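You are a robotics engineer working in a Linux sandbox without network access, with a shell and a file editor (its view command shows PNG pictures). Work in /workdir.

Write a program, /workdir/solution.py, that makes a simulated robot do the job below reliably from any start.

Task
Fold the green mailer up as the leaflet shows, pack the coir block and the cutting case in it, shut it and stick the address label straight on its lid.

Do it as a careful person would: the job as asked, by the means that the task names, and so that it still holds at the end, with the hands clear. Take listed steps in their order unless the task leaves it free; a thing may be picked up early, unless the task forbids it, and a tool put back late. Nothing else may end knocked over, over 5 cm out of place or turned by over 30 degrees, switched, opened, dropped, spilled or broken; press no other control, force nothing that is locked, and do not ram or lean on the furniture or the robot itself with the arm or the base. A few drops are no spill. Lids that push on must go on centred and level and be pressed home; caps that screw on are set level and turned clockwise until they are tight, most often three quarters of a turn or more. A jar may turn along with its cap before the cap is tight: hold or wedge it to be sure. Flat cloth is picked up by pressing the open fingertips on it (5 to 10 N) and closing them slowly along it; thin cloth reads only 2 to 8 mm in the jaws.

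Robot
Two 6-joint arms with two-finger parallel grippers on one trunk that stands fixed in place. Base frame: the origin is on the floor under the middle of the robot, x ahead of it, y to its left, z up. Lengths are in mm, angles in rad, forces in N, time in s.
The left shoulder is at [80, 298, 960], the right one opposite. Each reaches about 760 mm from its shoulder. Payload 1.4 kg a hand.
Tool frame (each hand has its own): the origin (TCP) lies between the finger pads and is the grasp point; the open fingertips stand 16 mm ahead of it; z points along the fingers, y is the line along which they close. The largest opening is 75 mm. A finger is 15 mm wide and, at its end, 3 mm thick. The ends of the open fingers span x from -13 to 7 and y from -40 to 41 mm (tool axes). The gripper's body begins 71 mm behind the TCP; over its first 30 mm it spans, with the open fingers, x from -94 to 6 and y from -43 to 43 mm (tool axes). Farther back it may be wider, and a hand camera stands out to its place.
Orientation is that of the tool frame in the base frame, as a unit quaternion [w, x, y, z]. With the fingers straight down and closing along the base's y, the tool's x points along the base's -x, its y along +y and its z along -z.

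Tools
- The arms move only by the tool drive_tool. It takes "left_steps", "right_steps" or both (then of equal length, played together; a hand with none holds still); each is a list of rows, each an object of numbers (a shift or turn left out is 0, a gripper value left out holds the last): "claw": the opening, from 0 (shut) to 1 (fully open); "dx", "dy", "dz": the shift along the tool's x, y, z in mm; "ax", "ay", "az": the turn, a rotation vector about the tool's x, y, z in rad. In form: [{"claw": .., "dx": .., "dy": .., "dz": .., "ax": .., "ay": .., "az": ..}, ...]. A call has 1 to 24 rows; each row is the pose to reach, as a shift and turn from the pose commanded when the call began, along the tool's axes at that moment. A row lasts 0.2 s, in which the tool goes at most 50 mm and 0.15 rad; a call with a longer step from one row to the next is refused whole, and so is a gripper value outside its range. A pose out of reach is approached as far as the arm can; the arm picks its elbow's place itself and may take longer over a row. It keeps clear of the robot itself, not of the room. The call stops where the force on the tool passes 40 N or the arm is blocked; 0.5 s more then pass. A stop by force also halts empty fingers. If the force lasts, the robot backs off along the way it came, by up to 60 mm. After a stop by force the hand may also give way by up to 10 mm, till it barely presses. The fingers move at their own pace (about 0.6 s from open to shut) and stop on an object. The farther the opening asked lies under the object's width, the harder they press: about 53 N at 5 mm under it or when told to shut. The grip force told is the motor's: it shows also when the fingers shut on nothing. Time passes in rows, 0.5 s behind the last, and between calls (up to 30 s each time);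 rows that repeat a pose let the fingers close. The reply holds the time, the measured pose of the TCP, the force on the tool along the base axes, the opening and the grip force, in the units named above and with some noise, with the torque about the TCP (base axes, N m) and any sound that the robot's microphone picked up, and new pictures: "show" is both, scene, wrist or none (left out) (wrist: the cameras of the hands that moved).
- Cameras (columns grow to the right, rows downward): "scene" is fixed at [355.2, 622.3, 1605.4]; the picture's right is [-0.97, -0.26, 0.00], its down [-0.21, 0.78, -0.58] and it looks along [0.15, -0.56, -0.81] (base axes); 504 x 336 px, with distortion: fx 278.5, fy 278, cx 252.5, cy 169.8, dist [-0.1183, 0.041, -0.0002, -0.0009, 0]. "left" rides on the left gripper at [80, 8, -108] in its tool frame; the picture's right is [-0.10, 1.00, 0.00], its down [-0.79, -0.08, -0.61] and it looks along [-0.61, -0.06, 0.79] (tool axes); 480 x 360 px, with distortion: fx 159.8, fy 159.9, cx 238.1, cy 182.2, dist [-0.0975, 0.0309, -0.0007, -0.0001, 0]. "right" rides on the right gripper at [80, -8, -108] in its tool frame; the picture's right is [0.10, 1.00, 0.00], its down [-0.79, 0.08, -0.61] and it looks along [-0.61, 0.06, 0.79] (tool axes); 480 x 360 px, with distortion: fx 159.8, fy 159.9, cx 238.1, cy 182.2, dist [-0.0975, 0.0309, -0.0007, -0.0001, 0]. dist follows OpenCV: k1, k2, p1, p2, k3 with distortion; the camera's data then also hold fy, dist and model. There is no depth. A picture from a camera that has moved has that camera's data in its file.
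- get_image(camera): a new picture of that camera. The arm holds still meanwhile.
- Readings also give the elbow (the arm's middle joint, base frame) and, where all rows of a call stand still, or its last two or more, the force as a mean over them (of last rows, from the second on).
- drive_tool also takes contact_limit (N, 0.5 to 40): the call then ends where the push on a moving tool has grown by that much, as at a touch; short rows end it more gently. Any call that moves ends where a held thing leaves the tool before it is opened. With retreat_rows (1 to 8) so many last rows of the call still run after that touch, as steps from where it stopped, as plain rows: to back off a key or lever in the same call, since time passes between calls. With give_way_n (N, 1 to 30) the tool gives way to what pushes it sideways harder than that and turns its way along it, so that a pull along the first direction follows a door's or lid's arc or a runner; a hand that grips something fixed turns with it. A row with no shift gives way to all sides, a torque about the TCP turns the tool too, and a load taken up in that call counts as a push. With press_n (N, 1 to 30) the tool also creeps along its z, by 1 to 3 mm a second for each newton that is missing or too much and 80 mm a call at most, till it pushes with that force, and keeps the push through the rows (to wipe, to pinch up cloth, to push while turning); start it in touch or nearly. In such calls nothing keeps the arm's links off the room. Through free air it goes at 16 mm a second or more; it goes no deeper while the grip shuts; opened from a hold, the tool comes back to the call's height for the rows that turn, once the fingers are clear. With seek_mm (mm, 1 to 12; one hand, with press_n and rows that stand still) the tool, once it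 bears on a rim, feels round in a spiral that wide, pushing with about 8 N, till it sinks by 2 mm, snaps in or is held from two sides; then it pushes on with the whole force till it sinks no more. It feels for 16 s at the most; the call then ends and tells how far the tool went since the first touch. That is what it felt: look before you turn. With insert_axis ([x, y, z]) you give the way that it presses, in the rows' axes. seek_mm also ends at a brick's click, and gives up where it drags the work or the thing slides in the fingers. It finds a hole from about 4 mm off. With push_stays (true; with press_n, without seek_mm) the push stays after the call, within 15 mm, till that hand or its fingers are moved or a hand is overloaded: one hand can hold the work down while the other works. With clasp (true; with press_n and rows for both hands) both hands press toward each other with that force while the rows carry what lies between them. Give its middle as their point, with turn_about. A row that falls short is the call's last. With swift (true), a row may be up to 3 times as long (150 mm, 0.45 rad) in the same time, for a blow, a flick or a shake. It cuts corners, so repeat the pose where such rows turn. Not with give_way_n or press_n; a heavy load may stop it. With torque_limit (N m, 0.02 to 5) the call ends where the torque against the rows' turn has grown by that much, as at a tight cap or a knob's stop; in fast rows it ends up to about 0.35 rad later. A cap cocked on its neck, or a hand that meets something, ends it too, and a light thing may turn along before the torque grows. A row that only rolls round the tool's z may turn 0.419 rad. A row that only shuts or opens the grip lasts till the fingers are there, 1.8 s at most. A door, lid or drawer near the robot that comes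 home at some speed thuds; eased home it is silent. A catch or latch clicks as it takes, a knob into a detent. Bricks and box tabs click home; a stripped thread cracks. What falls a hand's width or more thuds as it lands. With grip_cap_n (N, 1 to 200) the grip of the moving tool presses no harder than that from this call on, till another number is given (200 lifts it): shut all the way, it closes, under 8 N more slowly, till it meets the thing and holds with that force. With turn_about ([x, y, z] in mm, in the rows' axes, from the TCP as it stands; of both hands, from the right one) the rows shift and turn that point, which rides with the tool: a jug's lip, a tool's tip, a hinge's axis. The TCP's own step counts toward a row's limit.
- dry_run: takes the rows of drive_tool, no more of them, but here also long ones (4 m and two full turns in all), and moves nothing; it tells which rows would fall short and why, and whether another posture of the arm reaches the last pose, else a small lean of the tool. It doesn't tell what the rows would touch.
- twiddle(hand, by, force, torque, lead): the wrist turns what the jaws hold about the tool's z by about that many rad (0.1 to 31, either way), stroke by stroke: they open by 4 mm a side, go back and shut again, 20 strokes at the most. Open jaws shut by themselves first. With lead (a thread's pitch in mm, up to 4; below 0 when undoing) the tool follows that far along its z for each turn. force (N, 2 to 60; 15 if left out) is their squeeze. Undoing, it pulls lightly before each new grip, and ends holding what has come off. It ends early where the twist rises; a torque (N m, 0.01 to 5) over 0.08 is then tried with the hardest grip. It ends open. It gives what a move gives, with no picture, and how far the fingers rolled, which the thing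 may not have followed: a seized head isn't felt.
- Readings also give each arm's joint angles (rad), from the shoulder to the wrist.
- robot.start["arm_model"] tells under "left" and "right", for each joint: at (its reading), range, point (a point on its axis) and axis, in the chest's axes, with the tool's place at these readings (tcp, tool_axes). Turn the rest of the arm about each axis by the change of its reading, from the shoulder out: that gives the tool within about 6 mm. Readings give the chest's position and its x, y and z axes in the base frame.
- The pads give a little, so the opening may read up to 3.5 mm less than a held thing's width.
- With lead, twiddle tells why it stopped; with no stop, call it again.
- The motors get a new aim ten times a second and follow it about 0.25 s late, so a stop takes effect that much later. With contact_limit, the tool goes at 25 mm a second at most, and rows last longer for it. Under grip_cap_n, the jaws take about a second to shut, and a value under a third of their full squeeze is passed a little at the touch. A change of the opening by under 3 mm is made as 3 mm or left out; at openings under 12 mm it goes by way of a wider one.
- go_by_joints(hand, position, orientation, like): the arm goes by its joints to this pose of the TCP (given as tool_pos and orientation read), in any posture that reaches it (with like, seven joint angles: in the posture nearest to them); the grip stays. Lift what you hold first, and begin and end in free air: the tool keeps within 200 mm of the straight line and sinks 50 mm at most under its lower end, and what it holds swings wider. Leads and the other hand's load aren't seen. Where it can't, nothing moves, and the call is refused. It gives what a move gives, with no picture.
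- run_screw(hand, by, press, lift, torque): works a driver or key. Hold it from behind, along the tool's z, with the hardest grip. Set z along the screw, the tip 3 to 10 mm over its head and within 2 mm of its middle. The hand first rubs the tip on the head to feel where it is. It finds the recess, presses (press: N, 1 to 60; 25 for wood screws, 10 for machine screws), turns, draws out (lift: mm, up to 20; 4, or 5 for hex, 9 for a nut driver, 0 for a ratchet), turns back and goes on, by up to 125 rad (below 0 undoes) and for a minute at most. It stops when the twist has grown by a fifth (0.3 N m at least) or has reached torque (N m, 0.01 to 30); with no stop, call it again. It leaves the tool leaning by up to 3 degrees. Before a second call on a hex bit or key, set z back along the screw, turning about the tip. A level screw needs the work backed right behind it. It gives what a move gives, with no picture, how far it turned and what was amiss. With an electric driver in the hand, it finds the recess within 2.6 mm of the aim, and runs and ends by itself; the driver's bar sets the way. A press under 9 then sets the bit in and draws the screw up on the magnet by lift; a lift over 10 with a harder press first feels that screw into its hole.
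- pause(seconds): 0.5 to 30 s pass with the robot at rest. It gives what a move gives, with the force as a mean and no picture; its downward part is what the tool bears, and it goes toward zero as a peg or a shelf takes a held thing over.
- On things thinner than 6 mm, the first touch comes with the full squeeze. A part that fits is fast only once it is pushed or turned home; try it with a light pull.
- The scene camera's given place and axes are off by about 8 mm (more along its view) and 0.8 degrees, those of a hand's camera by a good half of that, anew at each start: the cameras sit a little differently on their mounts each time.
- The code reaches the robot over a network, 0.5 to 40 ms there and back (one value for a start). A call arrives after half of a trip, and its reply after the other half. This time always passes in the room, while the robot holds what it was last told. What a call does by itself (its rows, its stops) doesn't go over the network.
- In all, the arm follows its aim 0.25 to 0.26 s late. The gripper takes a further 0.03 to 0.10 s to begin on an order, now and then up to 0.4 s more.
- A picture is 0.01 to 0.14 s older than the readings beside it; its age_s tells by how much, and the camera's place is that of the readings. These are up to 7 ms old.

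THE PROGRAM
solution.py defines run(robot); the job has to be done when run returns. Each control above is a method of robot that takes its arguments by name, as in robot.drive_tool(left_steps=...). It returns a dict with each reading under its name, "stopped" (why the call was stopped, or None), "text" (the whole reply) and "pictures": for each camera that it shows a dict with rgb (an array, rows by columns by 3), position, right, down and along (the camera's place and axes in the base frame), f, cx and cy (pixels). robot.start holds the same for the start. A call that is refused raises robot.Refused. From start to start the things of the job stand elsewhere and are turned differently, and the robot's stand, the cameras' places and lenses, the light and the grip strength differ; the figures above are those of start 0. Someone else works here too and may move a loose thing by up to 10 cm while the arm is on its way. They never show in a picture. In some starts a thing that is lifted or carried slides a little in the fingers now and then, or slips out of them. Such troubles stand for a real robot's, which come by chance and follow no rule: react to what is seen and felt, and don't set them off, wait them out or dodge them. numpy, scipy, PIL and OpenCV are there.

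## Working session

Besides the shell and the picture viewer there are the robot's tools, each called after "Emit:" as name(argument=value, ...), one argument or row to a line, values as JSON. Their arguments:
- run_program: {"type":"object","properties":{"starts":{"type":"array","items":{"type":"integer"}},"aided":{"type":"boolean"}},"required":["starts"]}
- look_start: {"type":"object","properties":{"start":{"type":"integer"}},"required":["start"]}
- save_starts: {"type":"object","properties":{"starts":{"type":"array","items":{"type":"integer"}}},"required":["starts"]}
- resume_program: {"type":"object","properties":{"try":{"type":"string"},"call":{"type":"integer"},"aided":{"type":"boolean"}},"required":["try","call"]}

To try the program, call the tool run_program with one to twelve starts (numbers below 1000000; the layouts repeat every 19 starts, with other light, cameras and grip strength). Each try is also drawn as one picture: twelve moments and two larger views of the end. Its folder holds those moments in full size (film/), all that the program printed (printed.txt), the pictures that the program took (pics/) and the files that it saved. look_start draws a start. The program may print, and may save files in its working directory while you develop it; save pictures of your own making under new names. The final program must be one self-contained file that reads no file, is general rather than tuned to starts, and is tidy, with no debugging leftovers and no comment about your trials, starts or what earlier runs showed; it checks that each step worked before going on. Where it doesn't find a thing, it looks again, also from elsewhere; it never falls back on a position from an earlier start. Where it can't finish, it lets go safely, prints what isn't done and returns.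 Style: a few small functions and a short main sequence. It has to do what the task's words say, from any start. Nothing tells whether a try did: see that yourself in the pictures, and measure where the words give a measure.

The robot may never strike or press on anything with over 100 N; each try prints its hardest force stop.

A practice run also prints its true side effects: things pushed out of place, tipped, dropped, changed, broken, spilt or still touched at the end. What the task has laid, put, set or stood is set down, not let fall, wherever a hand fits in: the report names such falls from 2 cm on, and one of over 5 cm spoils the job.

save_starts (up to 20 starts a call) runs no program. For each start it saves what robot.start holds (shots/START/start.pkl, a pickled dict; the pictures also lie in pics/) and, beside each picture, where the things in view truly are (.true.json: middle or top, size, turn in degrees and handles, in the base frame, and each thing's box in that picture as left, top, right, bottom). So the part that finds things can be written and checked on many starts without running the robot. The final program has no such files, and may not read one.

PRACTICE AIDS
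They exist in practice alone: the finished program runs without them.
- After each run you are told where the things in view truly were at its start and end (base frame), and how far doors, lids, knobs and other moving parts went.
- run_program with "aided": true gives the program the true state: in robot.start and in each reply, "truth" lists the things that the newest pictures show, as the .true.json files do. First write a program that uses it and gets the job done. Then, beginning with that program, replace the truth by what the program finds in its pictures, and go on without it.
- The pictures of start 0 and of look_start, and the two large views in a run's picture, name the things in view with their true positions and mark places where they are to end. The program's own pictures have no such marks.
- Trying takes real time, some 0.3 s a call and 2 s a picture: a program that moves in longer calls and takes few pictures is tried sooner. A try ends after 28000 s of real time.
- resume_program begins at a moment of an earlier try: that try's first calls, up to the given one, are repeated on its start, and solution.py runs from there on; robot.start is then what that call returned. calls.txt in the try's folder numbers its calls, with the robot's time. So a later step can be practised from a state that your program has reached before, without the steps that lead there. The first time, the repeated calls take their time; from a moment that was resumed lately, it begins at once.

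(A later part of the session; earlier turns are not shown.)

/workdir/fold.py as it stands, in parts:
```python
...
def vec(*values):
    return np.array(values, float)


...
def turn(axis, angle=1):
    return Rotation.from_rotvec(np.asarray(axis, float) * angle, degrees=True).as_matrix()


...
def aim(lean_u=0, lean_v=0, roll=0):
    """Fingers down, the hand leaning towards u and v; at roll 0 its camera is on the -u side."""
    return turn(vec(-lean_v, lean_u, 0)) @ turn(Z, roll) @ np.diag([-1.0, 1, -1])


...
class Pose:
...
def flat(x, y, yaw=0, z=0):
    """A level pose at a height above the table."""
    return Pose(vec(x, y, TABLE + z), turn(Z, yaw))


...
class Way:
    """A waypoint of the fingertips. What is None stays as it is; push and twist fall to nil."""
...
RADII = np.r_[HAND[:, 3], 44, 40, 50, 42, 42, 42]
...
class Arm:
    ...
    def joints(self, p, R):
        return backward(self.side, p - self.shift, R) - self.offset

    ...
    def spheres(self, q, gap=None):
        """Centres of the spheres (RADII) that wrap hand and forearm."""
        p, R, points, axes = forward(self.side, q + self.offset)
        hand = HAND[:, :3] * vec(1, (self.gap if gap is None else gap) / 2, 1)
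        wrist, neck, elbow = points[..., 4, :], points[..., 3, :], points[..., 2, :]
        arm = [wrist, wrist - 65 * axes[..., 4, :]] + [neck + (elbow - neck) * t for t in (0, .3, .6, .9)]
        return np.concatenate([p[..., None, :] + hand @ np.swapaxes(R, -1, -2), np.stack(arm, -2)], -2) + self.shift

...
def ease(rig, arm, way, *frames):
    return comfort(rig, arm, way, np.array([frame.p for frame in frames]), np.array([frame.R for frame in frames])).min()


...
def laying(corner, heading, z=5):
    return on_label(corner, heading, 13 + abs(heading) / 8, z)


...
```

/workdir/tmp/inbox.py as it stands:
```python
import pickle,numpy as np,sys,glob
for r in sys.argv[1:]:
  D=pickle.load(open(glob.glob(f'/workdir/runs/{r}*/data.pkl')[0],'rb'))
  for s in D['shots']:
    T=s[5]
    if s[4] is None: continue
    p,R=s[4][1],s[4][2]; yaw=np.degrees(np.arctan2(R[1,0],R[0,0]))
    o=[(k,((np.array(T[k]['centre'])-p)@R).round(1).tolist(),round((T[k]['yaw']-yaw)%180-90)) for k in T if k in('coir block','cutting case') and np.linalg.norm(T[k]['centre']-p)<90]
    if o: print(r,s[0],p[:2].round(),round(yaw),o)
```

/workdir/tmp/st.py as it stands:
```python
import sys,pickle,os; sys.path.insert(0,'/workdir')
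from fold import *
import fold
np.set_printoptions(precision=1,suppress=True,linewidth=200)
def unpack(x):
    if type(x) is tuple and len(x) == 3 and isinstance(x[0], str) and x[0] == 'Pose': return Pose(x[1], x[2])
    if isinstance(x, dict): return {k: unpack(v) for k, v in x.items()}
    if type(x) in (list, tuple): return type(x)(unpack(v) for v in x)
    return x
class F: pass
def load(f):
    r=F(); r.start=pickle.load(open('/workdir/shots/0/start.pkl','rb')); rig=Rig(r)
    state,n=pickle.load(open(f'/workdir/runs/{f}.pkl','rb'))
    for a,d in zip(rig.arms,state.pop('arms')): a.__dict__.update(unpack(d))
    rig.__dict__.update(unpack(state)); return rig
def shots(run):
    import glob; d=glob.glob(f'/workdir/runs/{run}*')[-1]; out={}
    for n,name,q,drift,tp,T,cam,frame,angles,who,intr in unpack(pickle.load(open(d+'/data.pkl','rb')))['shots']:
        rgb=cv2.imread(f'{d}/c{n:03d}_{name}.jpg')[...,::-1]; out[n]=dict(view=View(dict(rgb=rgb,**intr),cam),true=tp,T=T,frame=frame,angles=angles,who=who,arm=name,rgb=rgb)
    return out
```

Emit:
resume_program(
  try="079_start1",
  call=341,
  aided=true,
)

```text
start 1: the program ran to its end; ended at 797 s after 39 calls; force stops 1, the hardest at 40 N; side effects: swap label is still touched; picture: runs/080_start1/film.png
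truly, at the start (base frame, mm): green mailer middle [459.0, 185.0, 736.0], turned -107.0 degrees; coir block middle [328.0, 377.0, 743.0], turned 101.0 degrees; green mailer inside top [463.0, 184.0, 738.0], turned -107.0 degrees; cutting case middle [597.0, 492.0, 743.0], turned -92.0 degrees; address label middle [519.0, -181.0, 810.0], turned -115.0 degrees; green mailer right front ear middle [350.0, 98.0, 736.0], turned to -0.0 degrees (shut 90.0, open 0.0); green mailer right inner wall middle [404.0, 3.0, 736.0], turned to -0.0 degrees (shut 90.0, open 0.0); green mailer right wall top middle [413.0, 33.0, 736.0], turned to -0.0 degrees (shut 90.0, open 0.0); green mailer right outer wall middle [423.0, 65.0, 736.0], turned to -0.0 degrees (shut 90.0, open 0.0); green mailer front wall middle [382.0, 208.0, 736.0], turned to 0.0 degrees (shut 90.0, open 0.0); green mailer left front ear middle [417.0, 318.0, 736.0], turned to -0.0 degrees (shut 90.0, open 0.0); green mailer right back ear middle [502.0, 52.0, 736.0], turned to 0.0 degrees (shut 90.0, open 0.0); green mailer left outer wall middle [496.0, 305.0, 736.0], turned to -0.0 degrees (shut 90.0, open 0.0); green mailer left wall top middle [505.0, 336.0, 736.0], turned to -0.0 degrees (shut 90.0, open 0.0); green mailer left inner wall middle [515.0, 367.0, 736.0], turned to -0.0 degrees (shut 90.0, open 0.0); green mailer back wall middle [537.0, 161.0, 736.0], turned to -0.0 degrees (shut 90.0, open 0.0)
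truly, at the end (base frame, mm): green mailer middle [477.0, -3.0, 736.0], turned -83.0 degrees; address label middle [473.0, 3.0, 802.0], turned -89.0 degrees; green mailer lid middle [478.0, -3.0, 793.0], turned to 91.5 degrees (shut 90.0, open 0.0); green mailer tuck flap middle [429.0, -8.0, 765.0], turned to 88.1 degrees (shut 90.0, open 0.0); green mailer front wall middle [426.0, -9.0, 766.0], turned to 89.3 degrees (shut 90.0, open 0.0); green mailer back wall middle [528.0, 3.0, 766.0], turned to 91.2 degrees (shut 90.0, open 0.0); green mailer right wall top middle [488.0, -95.0, 795.0], turned to 91.2 degrees (shut 90.0, open 0.0); green mailer right front ear middle [459.0, -98.0, 765.0], turned to 89.4 degrees (shut 90.0, open 0.0); green mailer right inner wall middle [488.0, -91.0, 767.0], turned to 88.1 degrees (shut 90.0, open 0.0); green mailer left lid wing middle [469.0, 77.0, 772.0], turned to 103.3 degrees (shut 90.0, open 0.0); green mailer right outer wall middle [488.0, -98.0, 766.0], turned to 89.5 degrees (shut 90.0, open 0.0); green mailer left wall top middle [467.0, 89.0, 796.0], turned to 85.3 degrees (shut 90.0, open 0.0); green mailer left inner wall middle [467.0, 86.0, 767.0], turned to 94.0 degrees (shut 90.0, open 0.0); green mailer left outer wall middle [466.0, 93.0, 766.0], turned to 89.5 degrees (shut 90.0, open 0.0); label feeder middle [564.0, -201.0, 772.0], turned -115.0 degrees; leaflet middle [836.0, 31.0, 868.0], turned -85.0 degrees
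truly, parts that move: green mailer right front ear turns from 90 (shut) to 0 (open) degrees: -0 at the start, -0 to 89.4 on the way, 89.4 at the end; green mailer right inner wall turns from 90 (shut) to 0 (open) degrees: -0 at the start, -0 to 91 on the way, 88.1 at the end; green mailer right wall top turns from 90 (shut) to 0 (open) degrees: -0 at the start, -0 to 91.2 on the way, 91.2 at the end; green mailer right outer wall turns from 90 (shut) to 0 (open) degrees: -0 at the start, -0 to 89.5 on the way, 89.5 at the end; green mailer front wall turns from 90 (shut) to 0 (open) degrees: 0 at the start, 0 to 89.7 on the way, 89.3 at the end; green mailer left front ear turns from 90 (shut) to 0 (open) degrees: -0 at the start, -0 to 89.5 on the way, 89.4 at the end; green mailer right back ear turns from 90 (shut) to 0 (open) degrees: 0 at the start, 0 to 0 on the way, 0 at the end; green mailer left outer wall turns from 90 (shut) to 0 (open) degrees: -0 at the start, -0 to 90 on the way, 89.5 at the end
stick_label: stopped in row 2 (left hand): the force on the tool passed its limit at 40 N (the readings are from after the stop); the commanded pose is now the measured one
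FAILED stick_label Trouble('stopped in row 2 (left hand): the force on the tool passed its limit at 40 N (the readings are from after the stop); the commanded pose is now the measured one')
```

```bash
cd /workdir && ./ll; python3 tmp/inbox.py 080
```

```text
===== tuck_flap call 341 177s
342 tuck_flap l [50 52 108] d [-5 -4 -4] w 6.8 | Lwing:172 Rwing:96 @[457 2] 0.6
 spot tuck_flap<run [485. 5.] -2 edge 285
343 carry l [73 48 108] d [-4 -3 -4] w 6.8 | Lwing:172 Rwing:96 @[478 0] -1.7
344 tuck_flap l [17 52 93] d [-4 -2 -3] w 6.8 | Lwing:172 lid:43 Rwing:96 @[479 0] -1.1 tilt 1
346 LOOK tuck_flap r 0.84/77 [481 4 0] -0.2 tilt [-0.4 -0.6] err [1.3 2.8] 1.0 back:89/91 front:89/90 lid:45/43 flap:-3/0 Ltop:90/85 Lwing:172/172 Rwing:96/96
347 tuck_flap r [-46 0 166] d [2 1 0] | Lwing:172 lid:43 Linner:94 Rwing:96 @[479 1] -1.1 tilt 1
348 bend_flap l [17 52 93] d [-6 -4 -5] w 6.8 
348 bend_flap r [-62 0 128] d [0 -1 -2] | Lwing:172 flap:51 lid:46 Rwing:96 @[479 1] -1.7
349 bend_flap l [20 52 96] d [-9 -5 -4] w 6.8 
349 bend_flap r [-29 0 100] d [4 -5 4] | Lwing:172 flap:118 lid:39 Linner:94 Rwing:96 @[482 1] 4.0
350 bend_flap l [11 52 85] d [-12 -6 -3] w 6.5 
350 bend_flap r [-37 0 78] d [6 -5 3] | Lwing:172 flap:129 lid:55 Linner:94 Rwing:96 @[481 2] 5.7
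351 bend_flap l [7 52 77] d [-16 -8 -2] w 6.5 
351 bend_flap r [-42 0 70] d [5 -7 -2] | Lwing:172 flap:131 lid:65 Linner:94 Rwing:96 @[476 -2] 4.9 tilt 1
352 tuck_flap l [7 52 77] d [-10 -5 -2] w 6.5 
352 tuck_flap r [-59 0 78] d [-4 -1 -1] | Lwing:172 flap:105 lid:66 Rwing:96 @[477 -1] 5.1
353 tuck_flap r [-3 0 107] d [0 -2 0] | Lwing:172 lid:66 flap:105 Rwing:96 @[477 -1] 5.1
 options 0.78/84 0.60/66
354 LOOK tuck_flap r 0.78/84 [476 2 -2] 5.7 tilt [0.1 0.2] err [-0.6 3.1] 0.5 back:89/91 front:89/90 lid:64/66 flap:103/105 Ltop:90/85 Lwing:172/172 Rwing:96/96
===== shut_lid call 354 215s
355 shut_lid r [-9 0 95] d [-3 -2 0] | Lwing:172 lid:66 flap:105 Rwing:96 @[477 -1] 5.1
356 shut_lid l [7 52 77] d [-9 -5 -1] w 6.5 | Lwing:172 lid:66 flap:105 Rwing:96 @[477 -1] 5.1
357 shut_lid l [-20 146 100] d [1 1 0] | lid:65 flap:105 Rwing:96 Lwing:103 @[477 1] 5.1
358 shut_lid r [-18 0 65] d [-4 2 -4] | lid:91 flap:88 Rwing:96 Lwing:103 Linner:94 @[476 1] 5.1
360 lift_off r [-18 0 145] d [-3 1 -2] | lid:91 Linner:94 Lwing:103 flap:88 Rwing:96 @[476 1] 5.1
 options 0.86/132 0.83/104 0.57/70
361 LOOK shut_lid r 0.86/132 [477 4 0] 6.0 tilt [0. -0.4] err [0.1 3.2] 0.9 back:89/91 front:89/89 lid:86/91 flap:90/88 Ltop:90/85 Lwing:100/103 Rwing:96/96
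===== take_label call 361 233s
363 THING label [518. -186.] -29 0.63 err [-1.4 -5. ] -4.0
367 THING label [527. -184.] -20 0.24 err [7.6 -3. ] 5.4
368 take_label r [-5 -221 75] d [0 2 4] | Lwing:103 lid:91 flap:88 @[477 -2] 6.3
369 take_label r [-5 -221 75] d [0 4 3] | Lwing:103 lid:92 flap:88 @[477 -2] 6.3
370 take_label r [13 -207 145] d [0 1 1] | Lwing:103 Rwing:96 lid:92 flap:88 @[477 -3] 6.3
===== stick_label call 370 257s
372 stick_label r [-20 -41 93] d [-2 1 -1] | lid:92 flap:88 Lwing:103 @[477 -3] 6.3
 searched 0.61 63 -> 0.73 58
376 LOOK stick_label l 0.73/58 [480 -4 3] 6.4 tilt [-1.5 -1.2] err [2.6 -0.8] 0.1 back:89/91 front:89/89 lid:85/92 flap:90/88 Ltop:90/85 Lwing:100/103 Rwing:96/?
377 THING label on green [477. -5.] 4 0.71
378 stick_label r [-20 -41 66] d [1 3 2] | lid:92 flap:88 Lwing:103 Linner:94 @[477 -3] 6.3
379 dab l [15 0 62] d [0 -1 2] | lid:92 flap:88 Lwing:103 Linner:94 @[477 -3] 6.3
380 !! stops so far: 1, the hardest at 40 N stopped in row 2 (left hand): the force on the tool passed its limit at 40 N (the readings are from after the stop); the commanded pose is now the measured one left_tool_pos [490.1, 2.2,
FAILED Trouble('stopped in row 2 (left hand): the force on the tool passed its limit at 40 N (the readings are from after the stop); the commanded pose is now the measured one') attempt:1671 stick_label:1639 go:664 move:661 _play:
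end 380 281s
080 346 [479.   1.] -1 [('cutting case', [-11.2, -0.0, 30.0], -12)]
```

```bash
cd /workdir && ./sheet.py 080 left,right 4 0.8 363 380; grep "^380" runs/080*/log.txt | cut -c200-700; ls runs/080*/film | tail -3
```

```text
/workdir/runs/080_start1 13
 one left_tool_pos [490.1, 2.2, 814.7] left_contact_force [2.2, 0.0, 0.8] left_joint angles [0.572, 0.869, 0.0, 1.265, 0.59, 1.339, -0.504] right_tool_pos [441.9, -23.2, 815.7] right_contact_force [-1.0, -1.9, 1.3] right_joint angles [0.988, 0.96, 0.0, 1.951, -0.822, 2.669, -1.183]
09_770s.png
10_770s.png
11_797s.png
```

View /workdir/tmp/c.png

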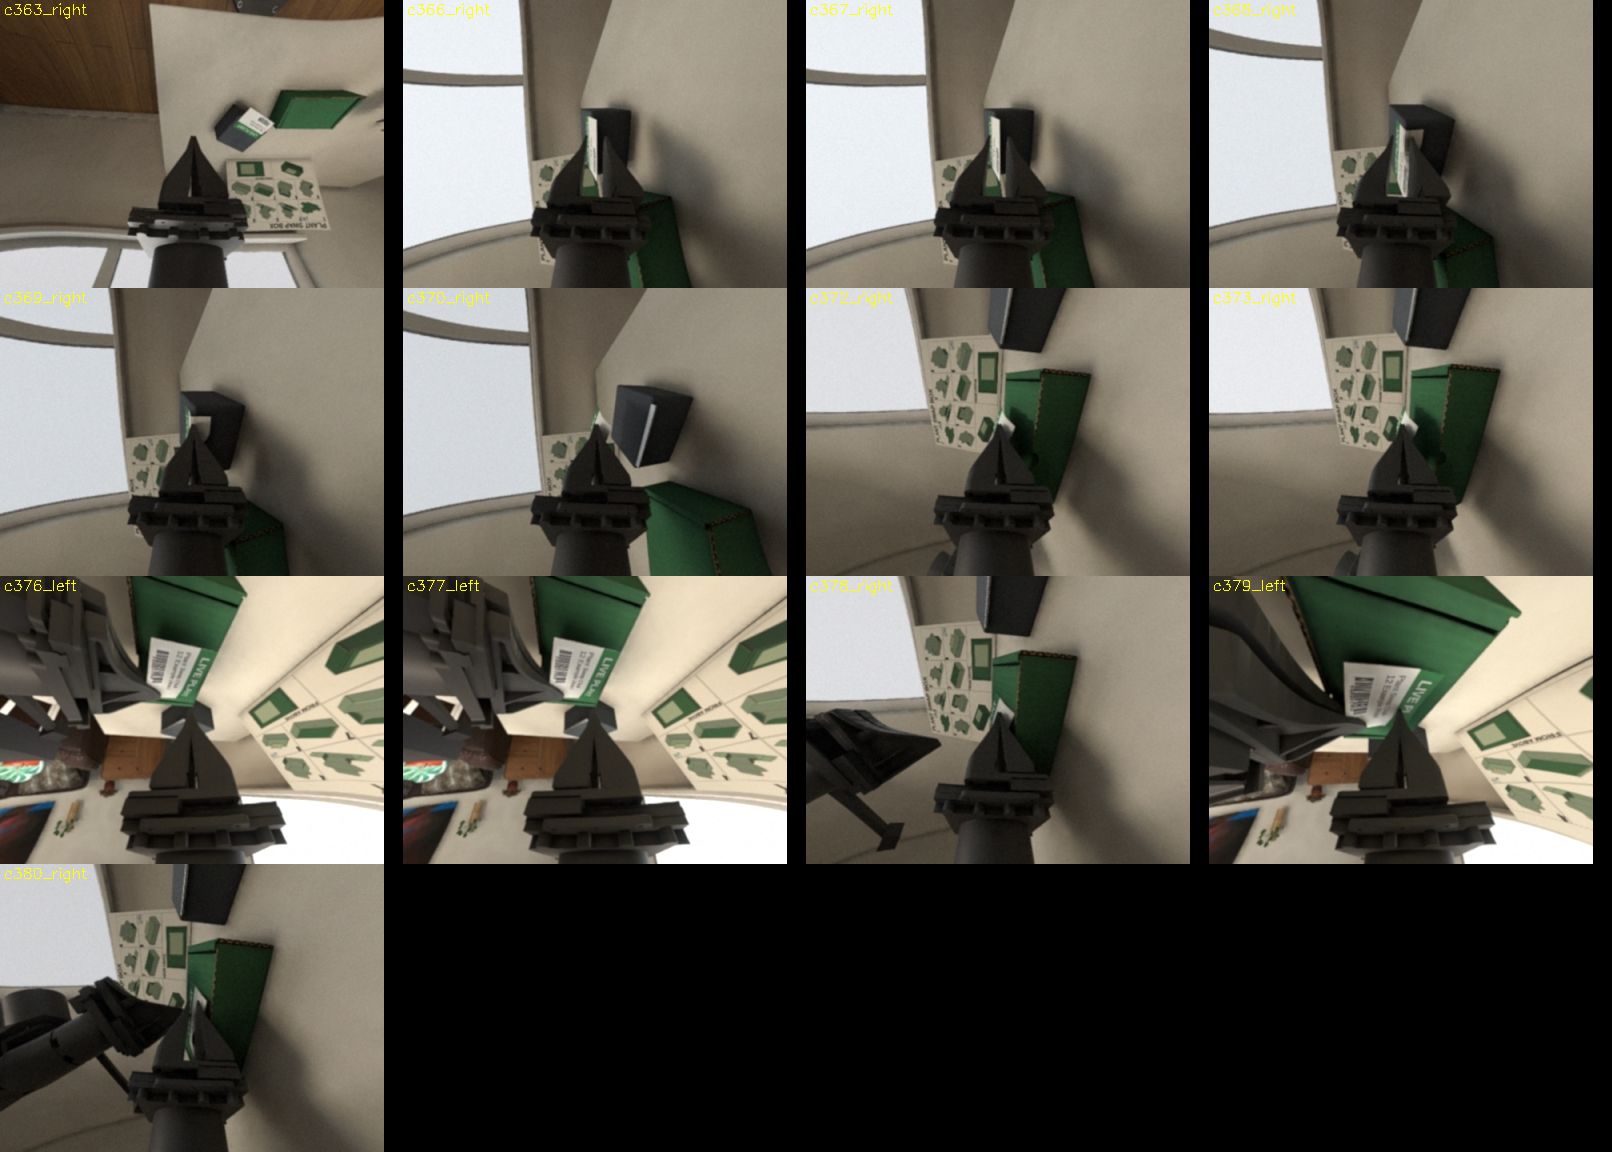

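```bash
cd /workdir
cat > tmp/w3.py <<'E'
from st import *
rig=load('080_start1/stick_label'); L,R=rig.arms
res=[]
for lu,lv,ro in product((-30,-20,-10,0),(0,10,20,30),(-90,-60,60,90,120)):
    A=aim(lu,lv,ro); eye=vec(0,0,255)-A@vec(80,8,-124)*vec(1,1,1)
    e=[min(ease(rig,L,Way(p,A),flat(x,y,yaw)) for x,y,yaw in((480,0,5),(500,-40,0),(470,10,8))) for p in (eye,vec(20,0,62),vec(25,-40,62),vec(-25,38,62),vec(0,0,140))]
    gaps=[]
    for c,h,fl in ((-1,0,0),(-1,60,0),(1,15,0),(1,-75,180),(1,-15,0)):
        f=flat(480,0,5); w=laying(c,h); pl=f@Pose(61*Z,turn(Z,fl)); sr=R.spheres(R.joints(pl(w.p),pl.R@w.R),0); sl=L.spheres(L.joints(f(vec(20,0,62)),f.R@A),0)
        gaps.append((norm(sr[:,None]-sl,axis=2)-RADII-RADII[:,None]).min())
    res.append((min(e),(lu,lv,ro),np.round(e),np.round(gaps),eye.round()))
for r in sorted(res,key=lambda r:-r[0])[:25]: print(*r[1:])
E
cd tmp; python3 w3.py; cd ..; python3 - <<'E'
import json
for L in range(19):
    T={}
    for c in('left','right','scene'):
        j=json.load(open(f'/workdir/shots/{L}/pics/000_{c}.true.json')); T.update({t['name']:t for t in (j['things'] if isinstance(j,dict) else j)})
    t=T['address label']; print(L,t['centre'],round((t['yaw']+90+180)%360-180),end='; ')
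E
```

```text
(-30, 30, 60) [14. 21. 18. 22. 20.] [ 7. 31. -1. 48. -4.] [108.   4. 155.]
(-30, 20, 60) [12. 22. 18. 22. 20.] [ 6. 16. -0. 47. -1.] [107.  25. 156.]
(-30, 10, 60) [10. 21. 17. 21. 19.] [ 6.  3. -3. 45.  1.] [105.  46. 162.]
(-20, 30, 60) [ 9. 22. 19. 23. 21.] [21. 48.  9. 48.  7.] [ 90.   0. 138.]
(-20, 20, 60) [ 7. 20. 16. 23. 20.] [20. 37. 10. 47. 10.] [ 90.  23. 140.]
(-30, 0, 60) [ 6. 18. 14. 18. 17.] [  7. -17.  -9.  39.   3.] [103.  65. 171.]
(-10, 30, 60) [ 3. 17. 14. 25. 18.] [34. 49. 17. 49. 16.] [ 70.  -3. 125.]
(-20, 10, 60) [-1. 17. 12. 21. 16.] [21. 18. 11. 46. 14.] [ 88.  45. 145.]
(-10, 20, 60) [-2. 14.  9. 22. 14.] [34. 48. 20. 48. 20.] [ 69.  21. 126.]
(-20, 0, 60) [-3. 12.  4. 19. 11.] [20.  0.  9. 37. 18.] [ 87.  65. 155.]
(0, 30, 60) [-3. 10.  1. 20. 11.] [46. 50. 23. 49. 23.] [ 47.  -5. 115.]
(-30, 30, -90) [-4. 24. 16. 31. 24.] [ -5.  13. -16.  24.  -9.] [  42. -130.  198.]
(-10, 10, 60) [-4.  9. -2. 20.  9.] [35. 35. 22. 46. 24.] [ 69.  44. 132.]
(0, 20, 60) [-5.  2. -4. 17.  4.] [45. 49. 27. 48. 26.] [ 47.  19. 116.]
(-10, 0, 60) [-6. -2. -6. 16. -2.] [33. 18. 21. 33. 29.] [ 68.  65. 141.]
(-20, 30, -90) [-7. 20. 16. 27. 20.] [ 9. 26. -2. 24.  6.] [  26. -131.  191.]
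(-30, 20, -90) [-7. 21. 13. 28. 21.] [ -7.  -0. -16.   8.  -4.] [  47. -116.  177.]
(0, 30, 90) [-4. -4. -8. -2. -6.] [35. 50. 11. 49. 10.] [  8.   7. 108.]
(0, 10, 60) [-8. -4. -8. 13. -6.] [45. 48. 29. 47. 31.] [ 47.  43. 122.]
(0, 20, 90) [-2. -5. -9. -4. -6.] [36. 49. 15. 48. 14.] [  8.  33. 111.]
(-30, 30, -60) [-9. 23. 15. 29. 23.] [ 6. 34. -4. 31.  2.] [  78. -119.  214.]
(-30, 10, -90) [-10.  17.  10.  25.  16.] [ -9. -13. -17.  -9.   1.] [  51. -100.  159.]
(-20, 20, -90) [-10.  16.  11.  24.  16.] [ 7. 13. -2.  7. 10.] [  29. -117.  170.]
(-10, 30, -90) [-10.  15.   9.  23.  14.] [23. 37. 11. 24. 20.] [   9. -131.  188.]
(0, 10, 90) [ -1.  -7. -10.  -6.  -8.] [37. 48. 18. 39. 19.] [  8.  57. 119.]
0 [530.0, -239.0, 810.0] -25; 1 [519.0, -181.0, 810.0] -25; 2 [283.0, -281.0, 810.0] -10; 3 [489.0, -334.0, 810.0] 17; 4 [378.0, -250.0, 810.0] -8; 5 [350.0, -298.0, 810.0] 14; 6 [423.0, -266.0, 810.0] -13; 7 [472.0, -315.0, 810.0] 16; 8 [529.0, -189.0, 810.0] -35; 9 [329.0, -313.0, 810.0] -12; 10 [463.0, -340.0, 810.0] -5; 11 [457.0, -289.0, 810.0] 37; 12 [502.0, -316.0, 810.0] -25; 13 [433.0, -247.0, 810.0] -23; 14 [434.0, -366.0, 810.0] -6; 15 [342.0, -303.0, 810.0] -18; 16 [543.0, -332.0, 810.0] 30; 17 [409.0, -416.0, 810.0] -13; 18 [438.0, -247.0, 810.0] -3; 
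```

```bash
cd /workdir && ls && wc -l src/*.py
```

```text
__pycache__
box.py
build
devlib.py
dry.py
ed.py
fold.py
kin2.py
lib.py
ll
log.txt
mot2.py
old
opt.py
pics
runs
sheet.py
shots
sim.py
simhooks.py
solution.py
src
start0
steps.py
tmp
vis.py
  122 src/1_geometry.py
  168 src/2_arms.py
  305 src/3_vision.py
  227 src/4_rig.py
   73 src/5_calibrate.py
  117 src/6_things.py
  213 src/7_walls.py
  176 src/8_sides.py
  177 src/8p_lid.py
   72 src/8q_label.py
   33 src/9_main.py
 1683 total
```

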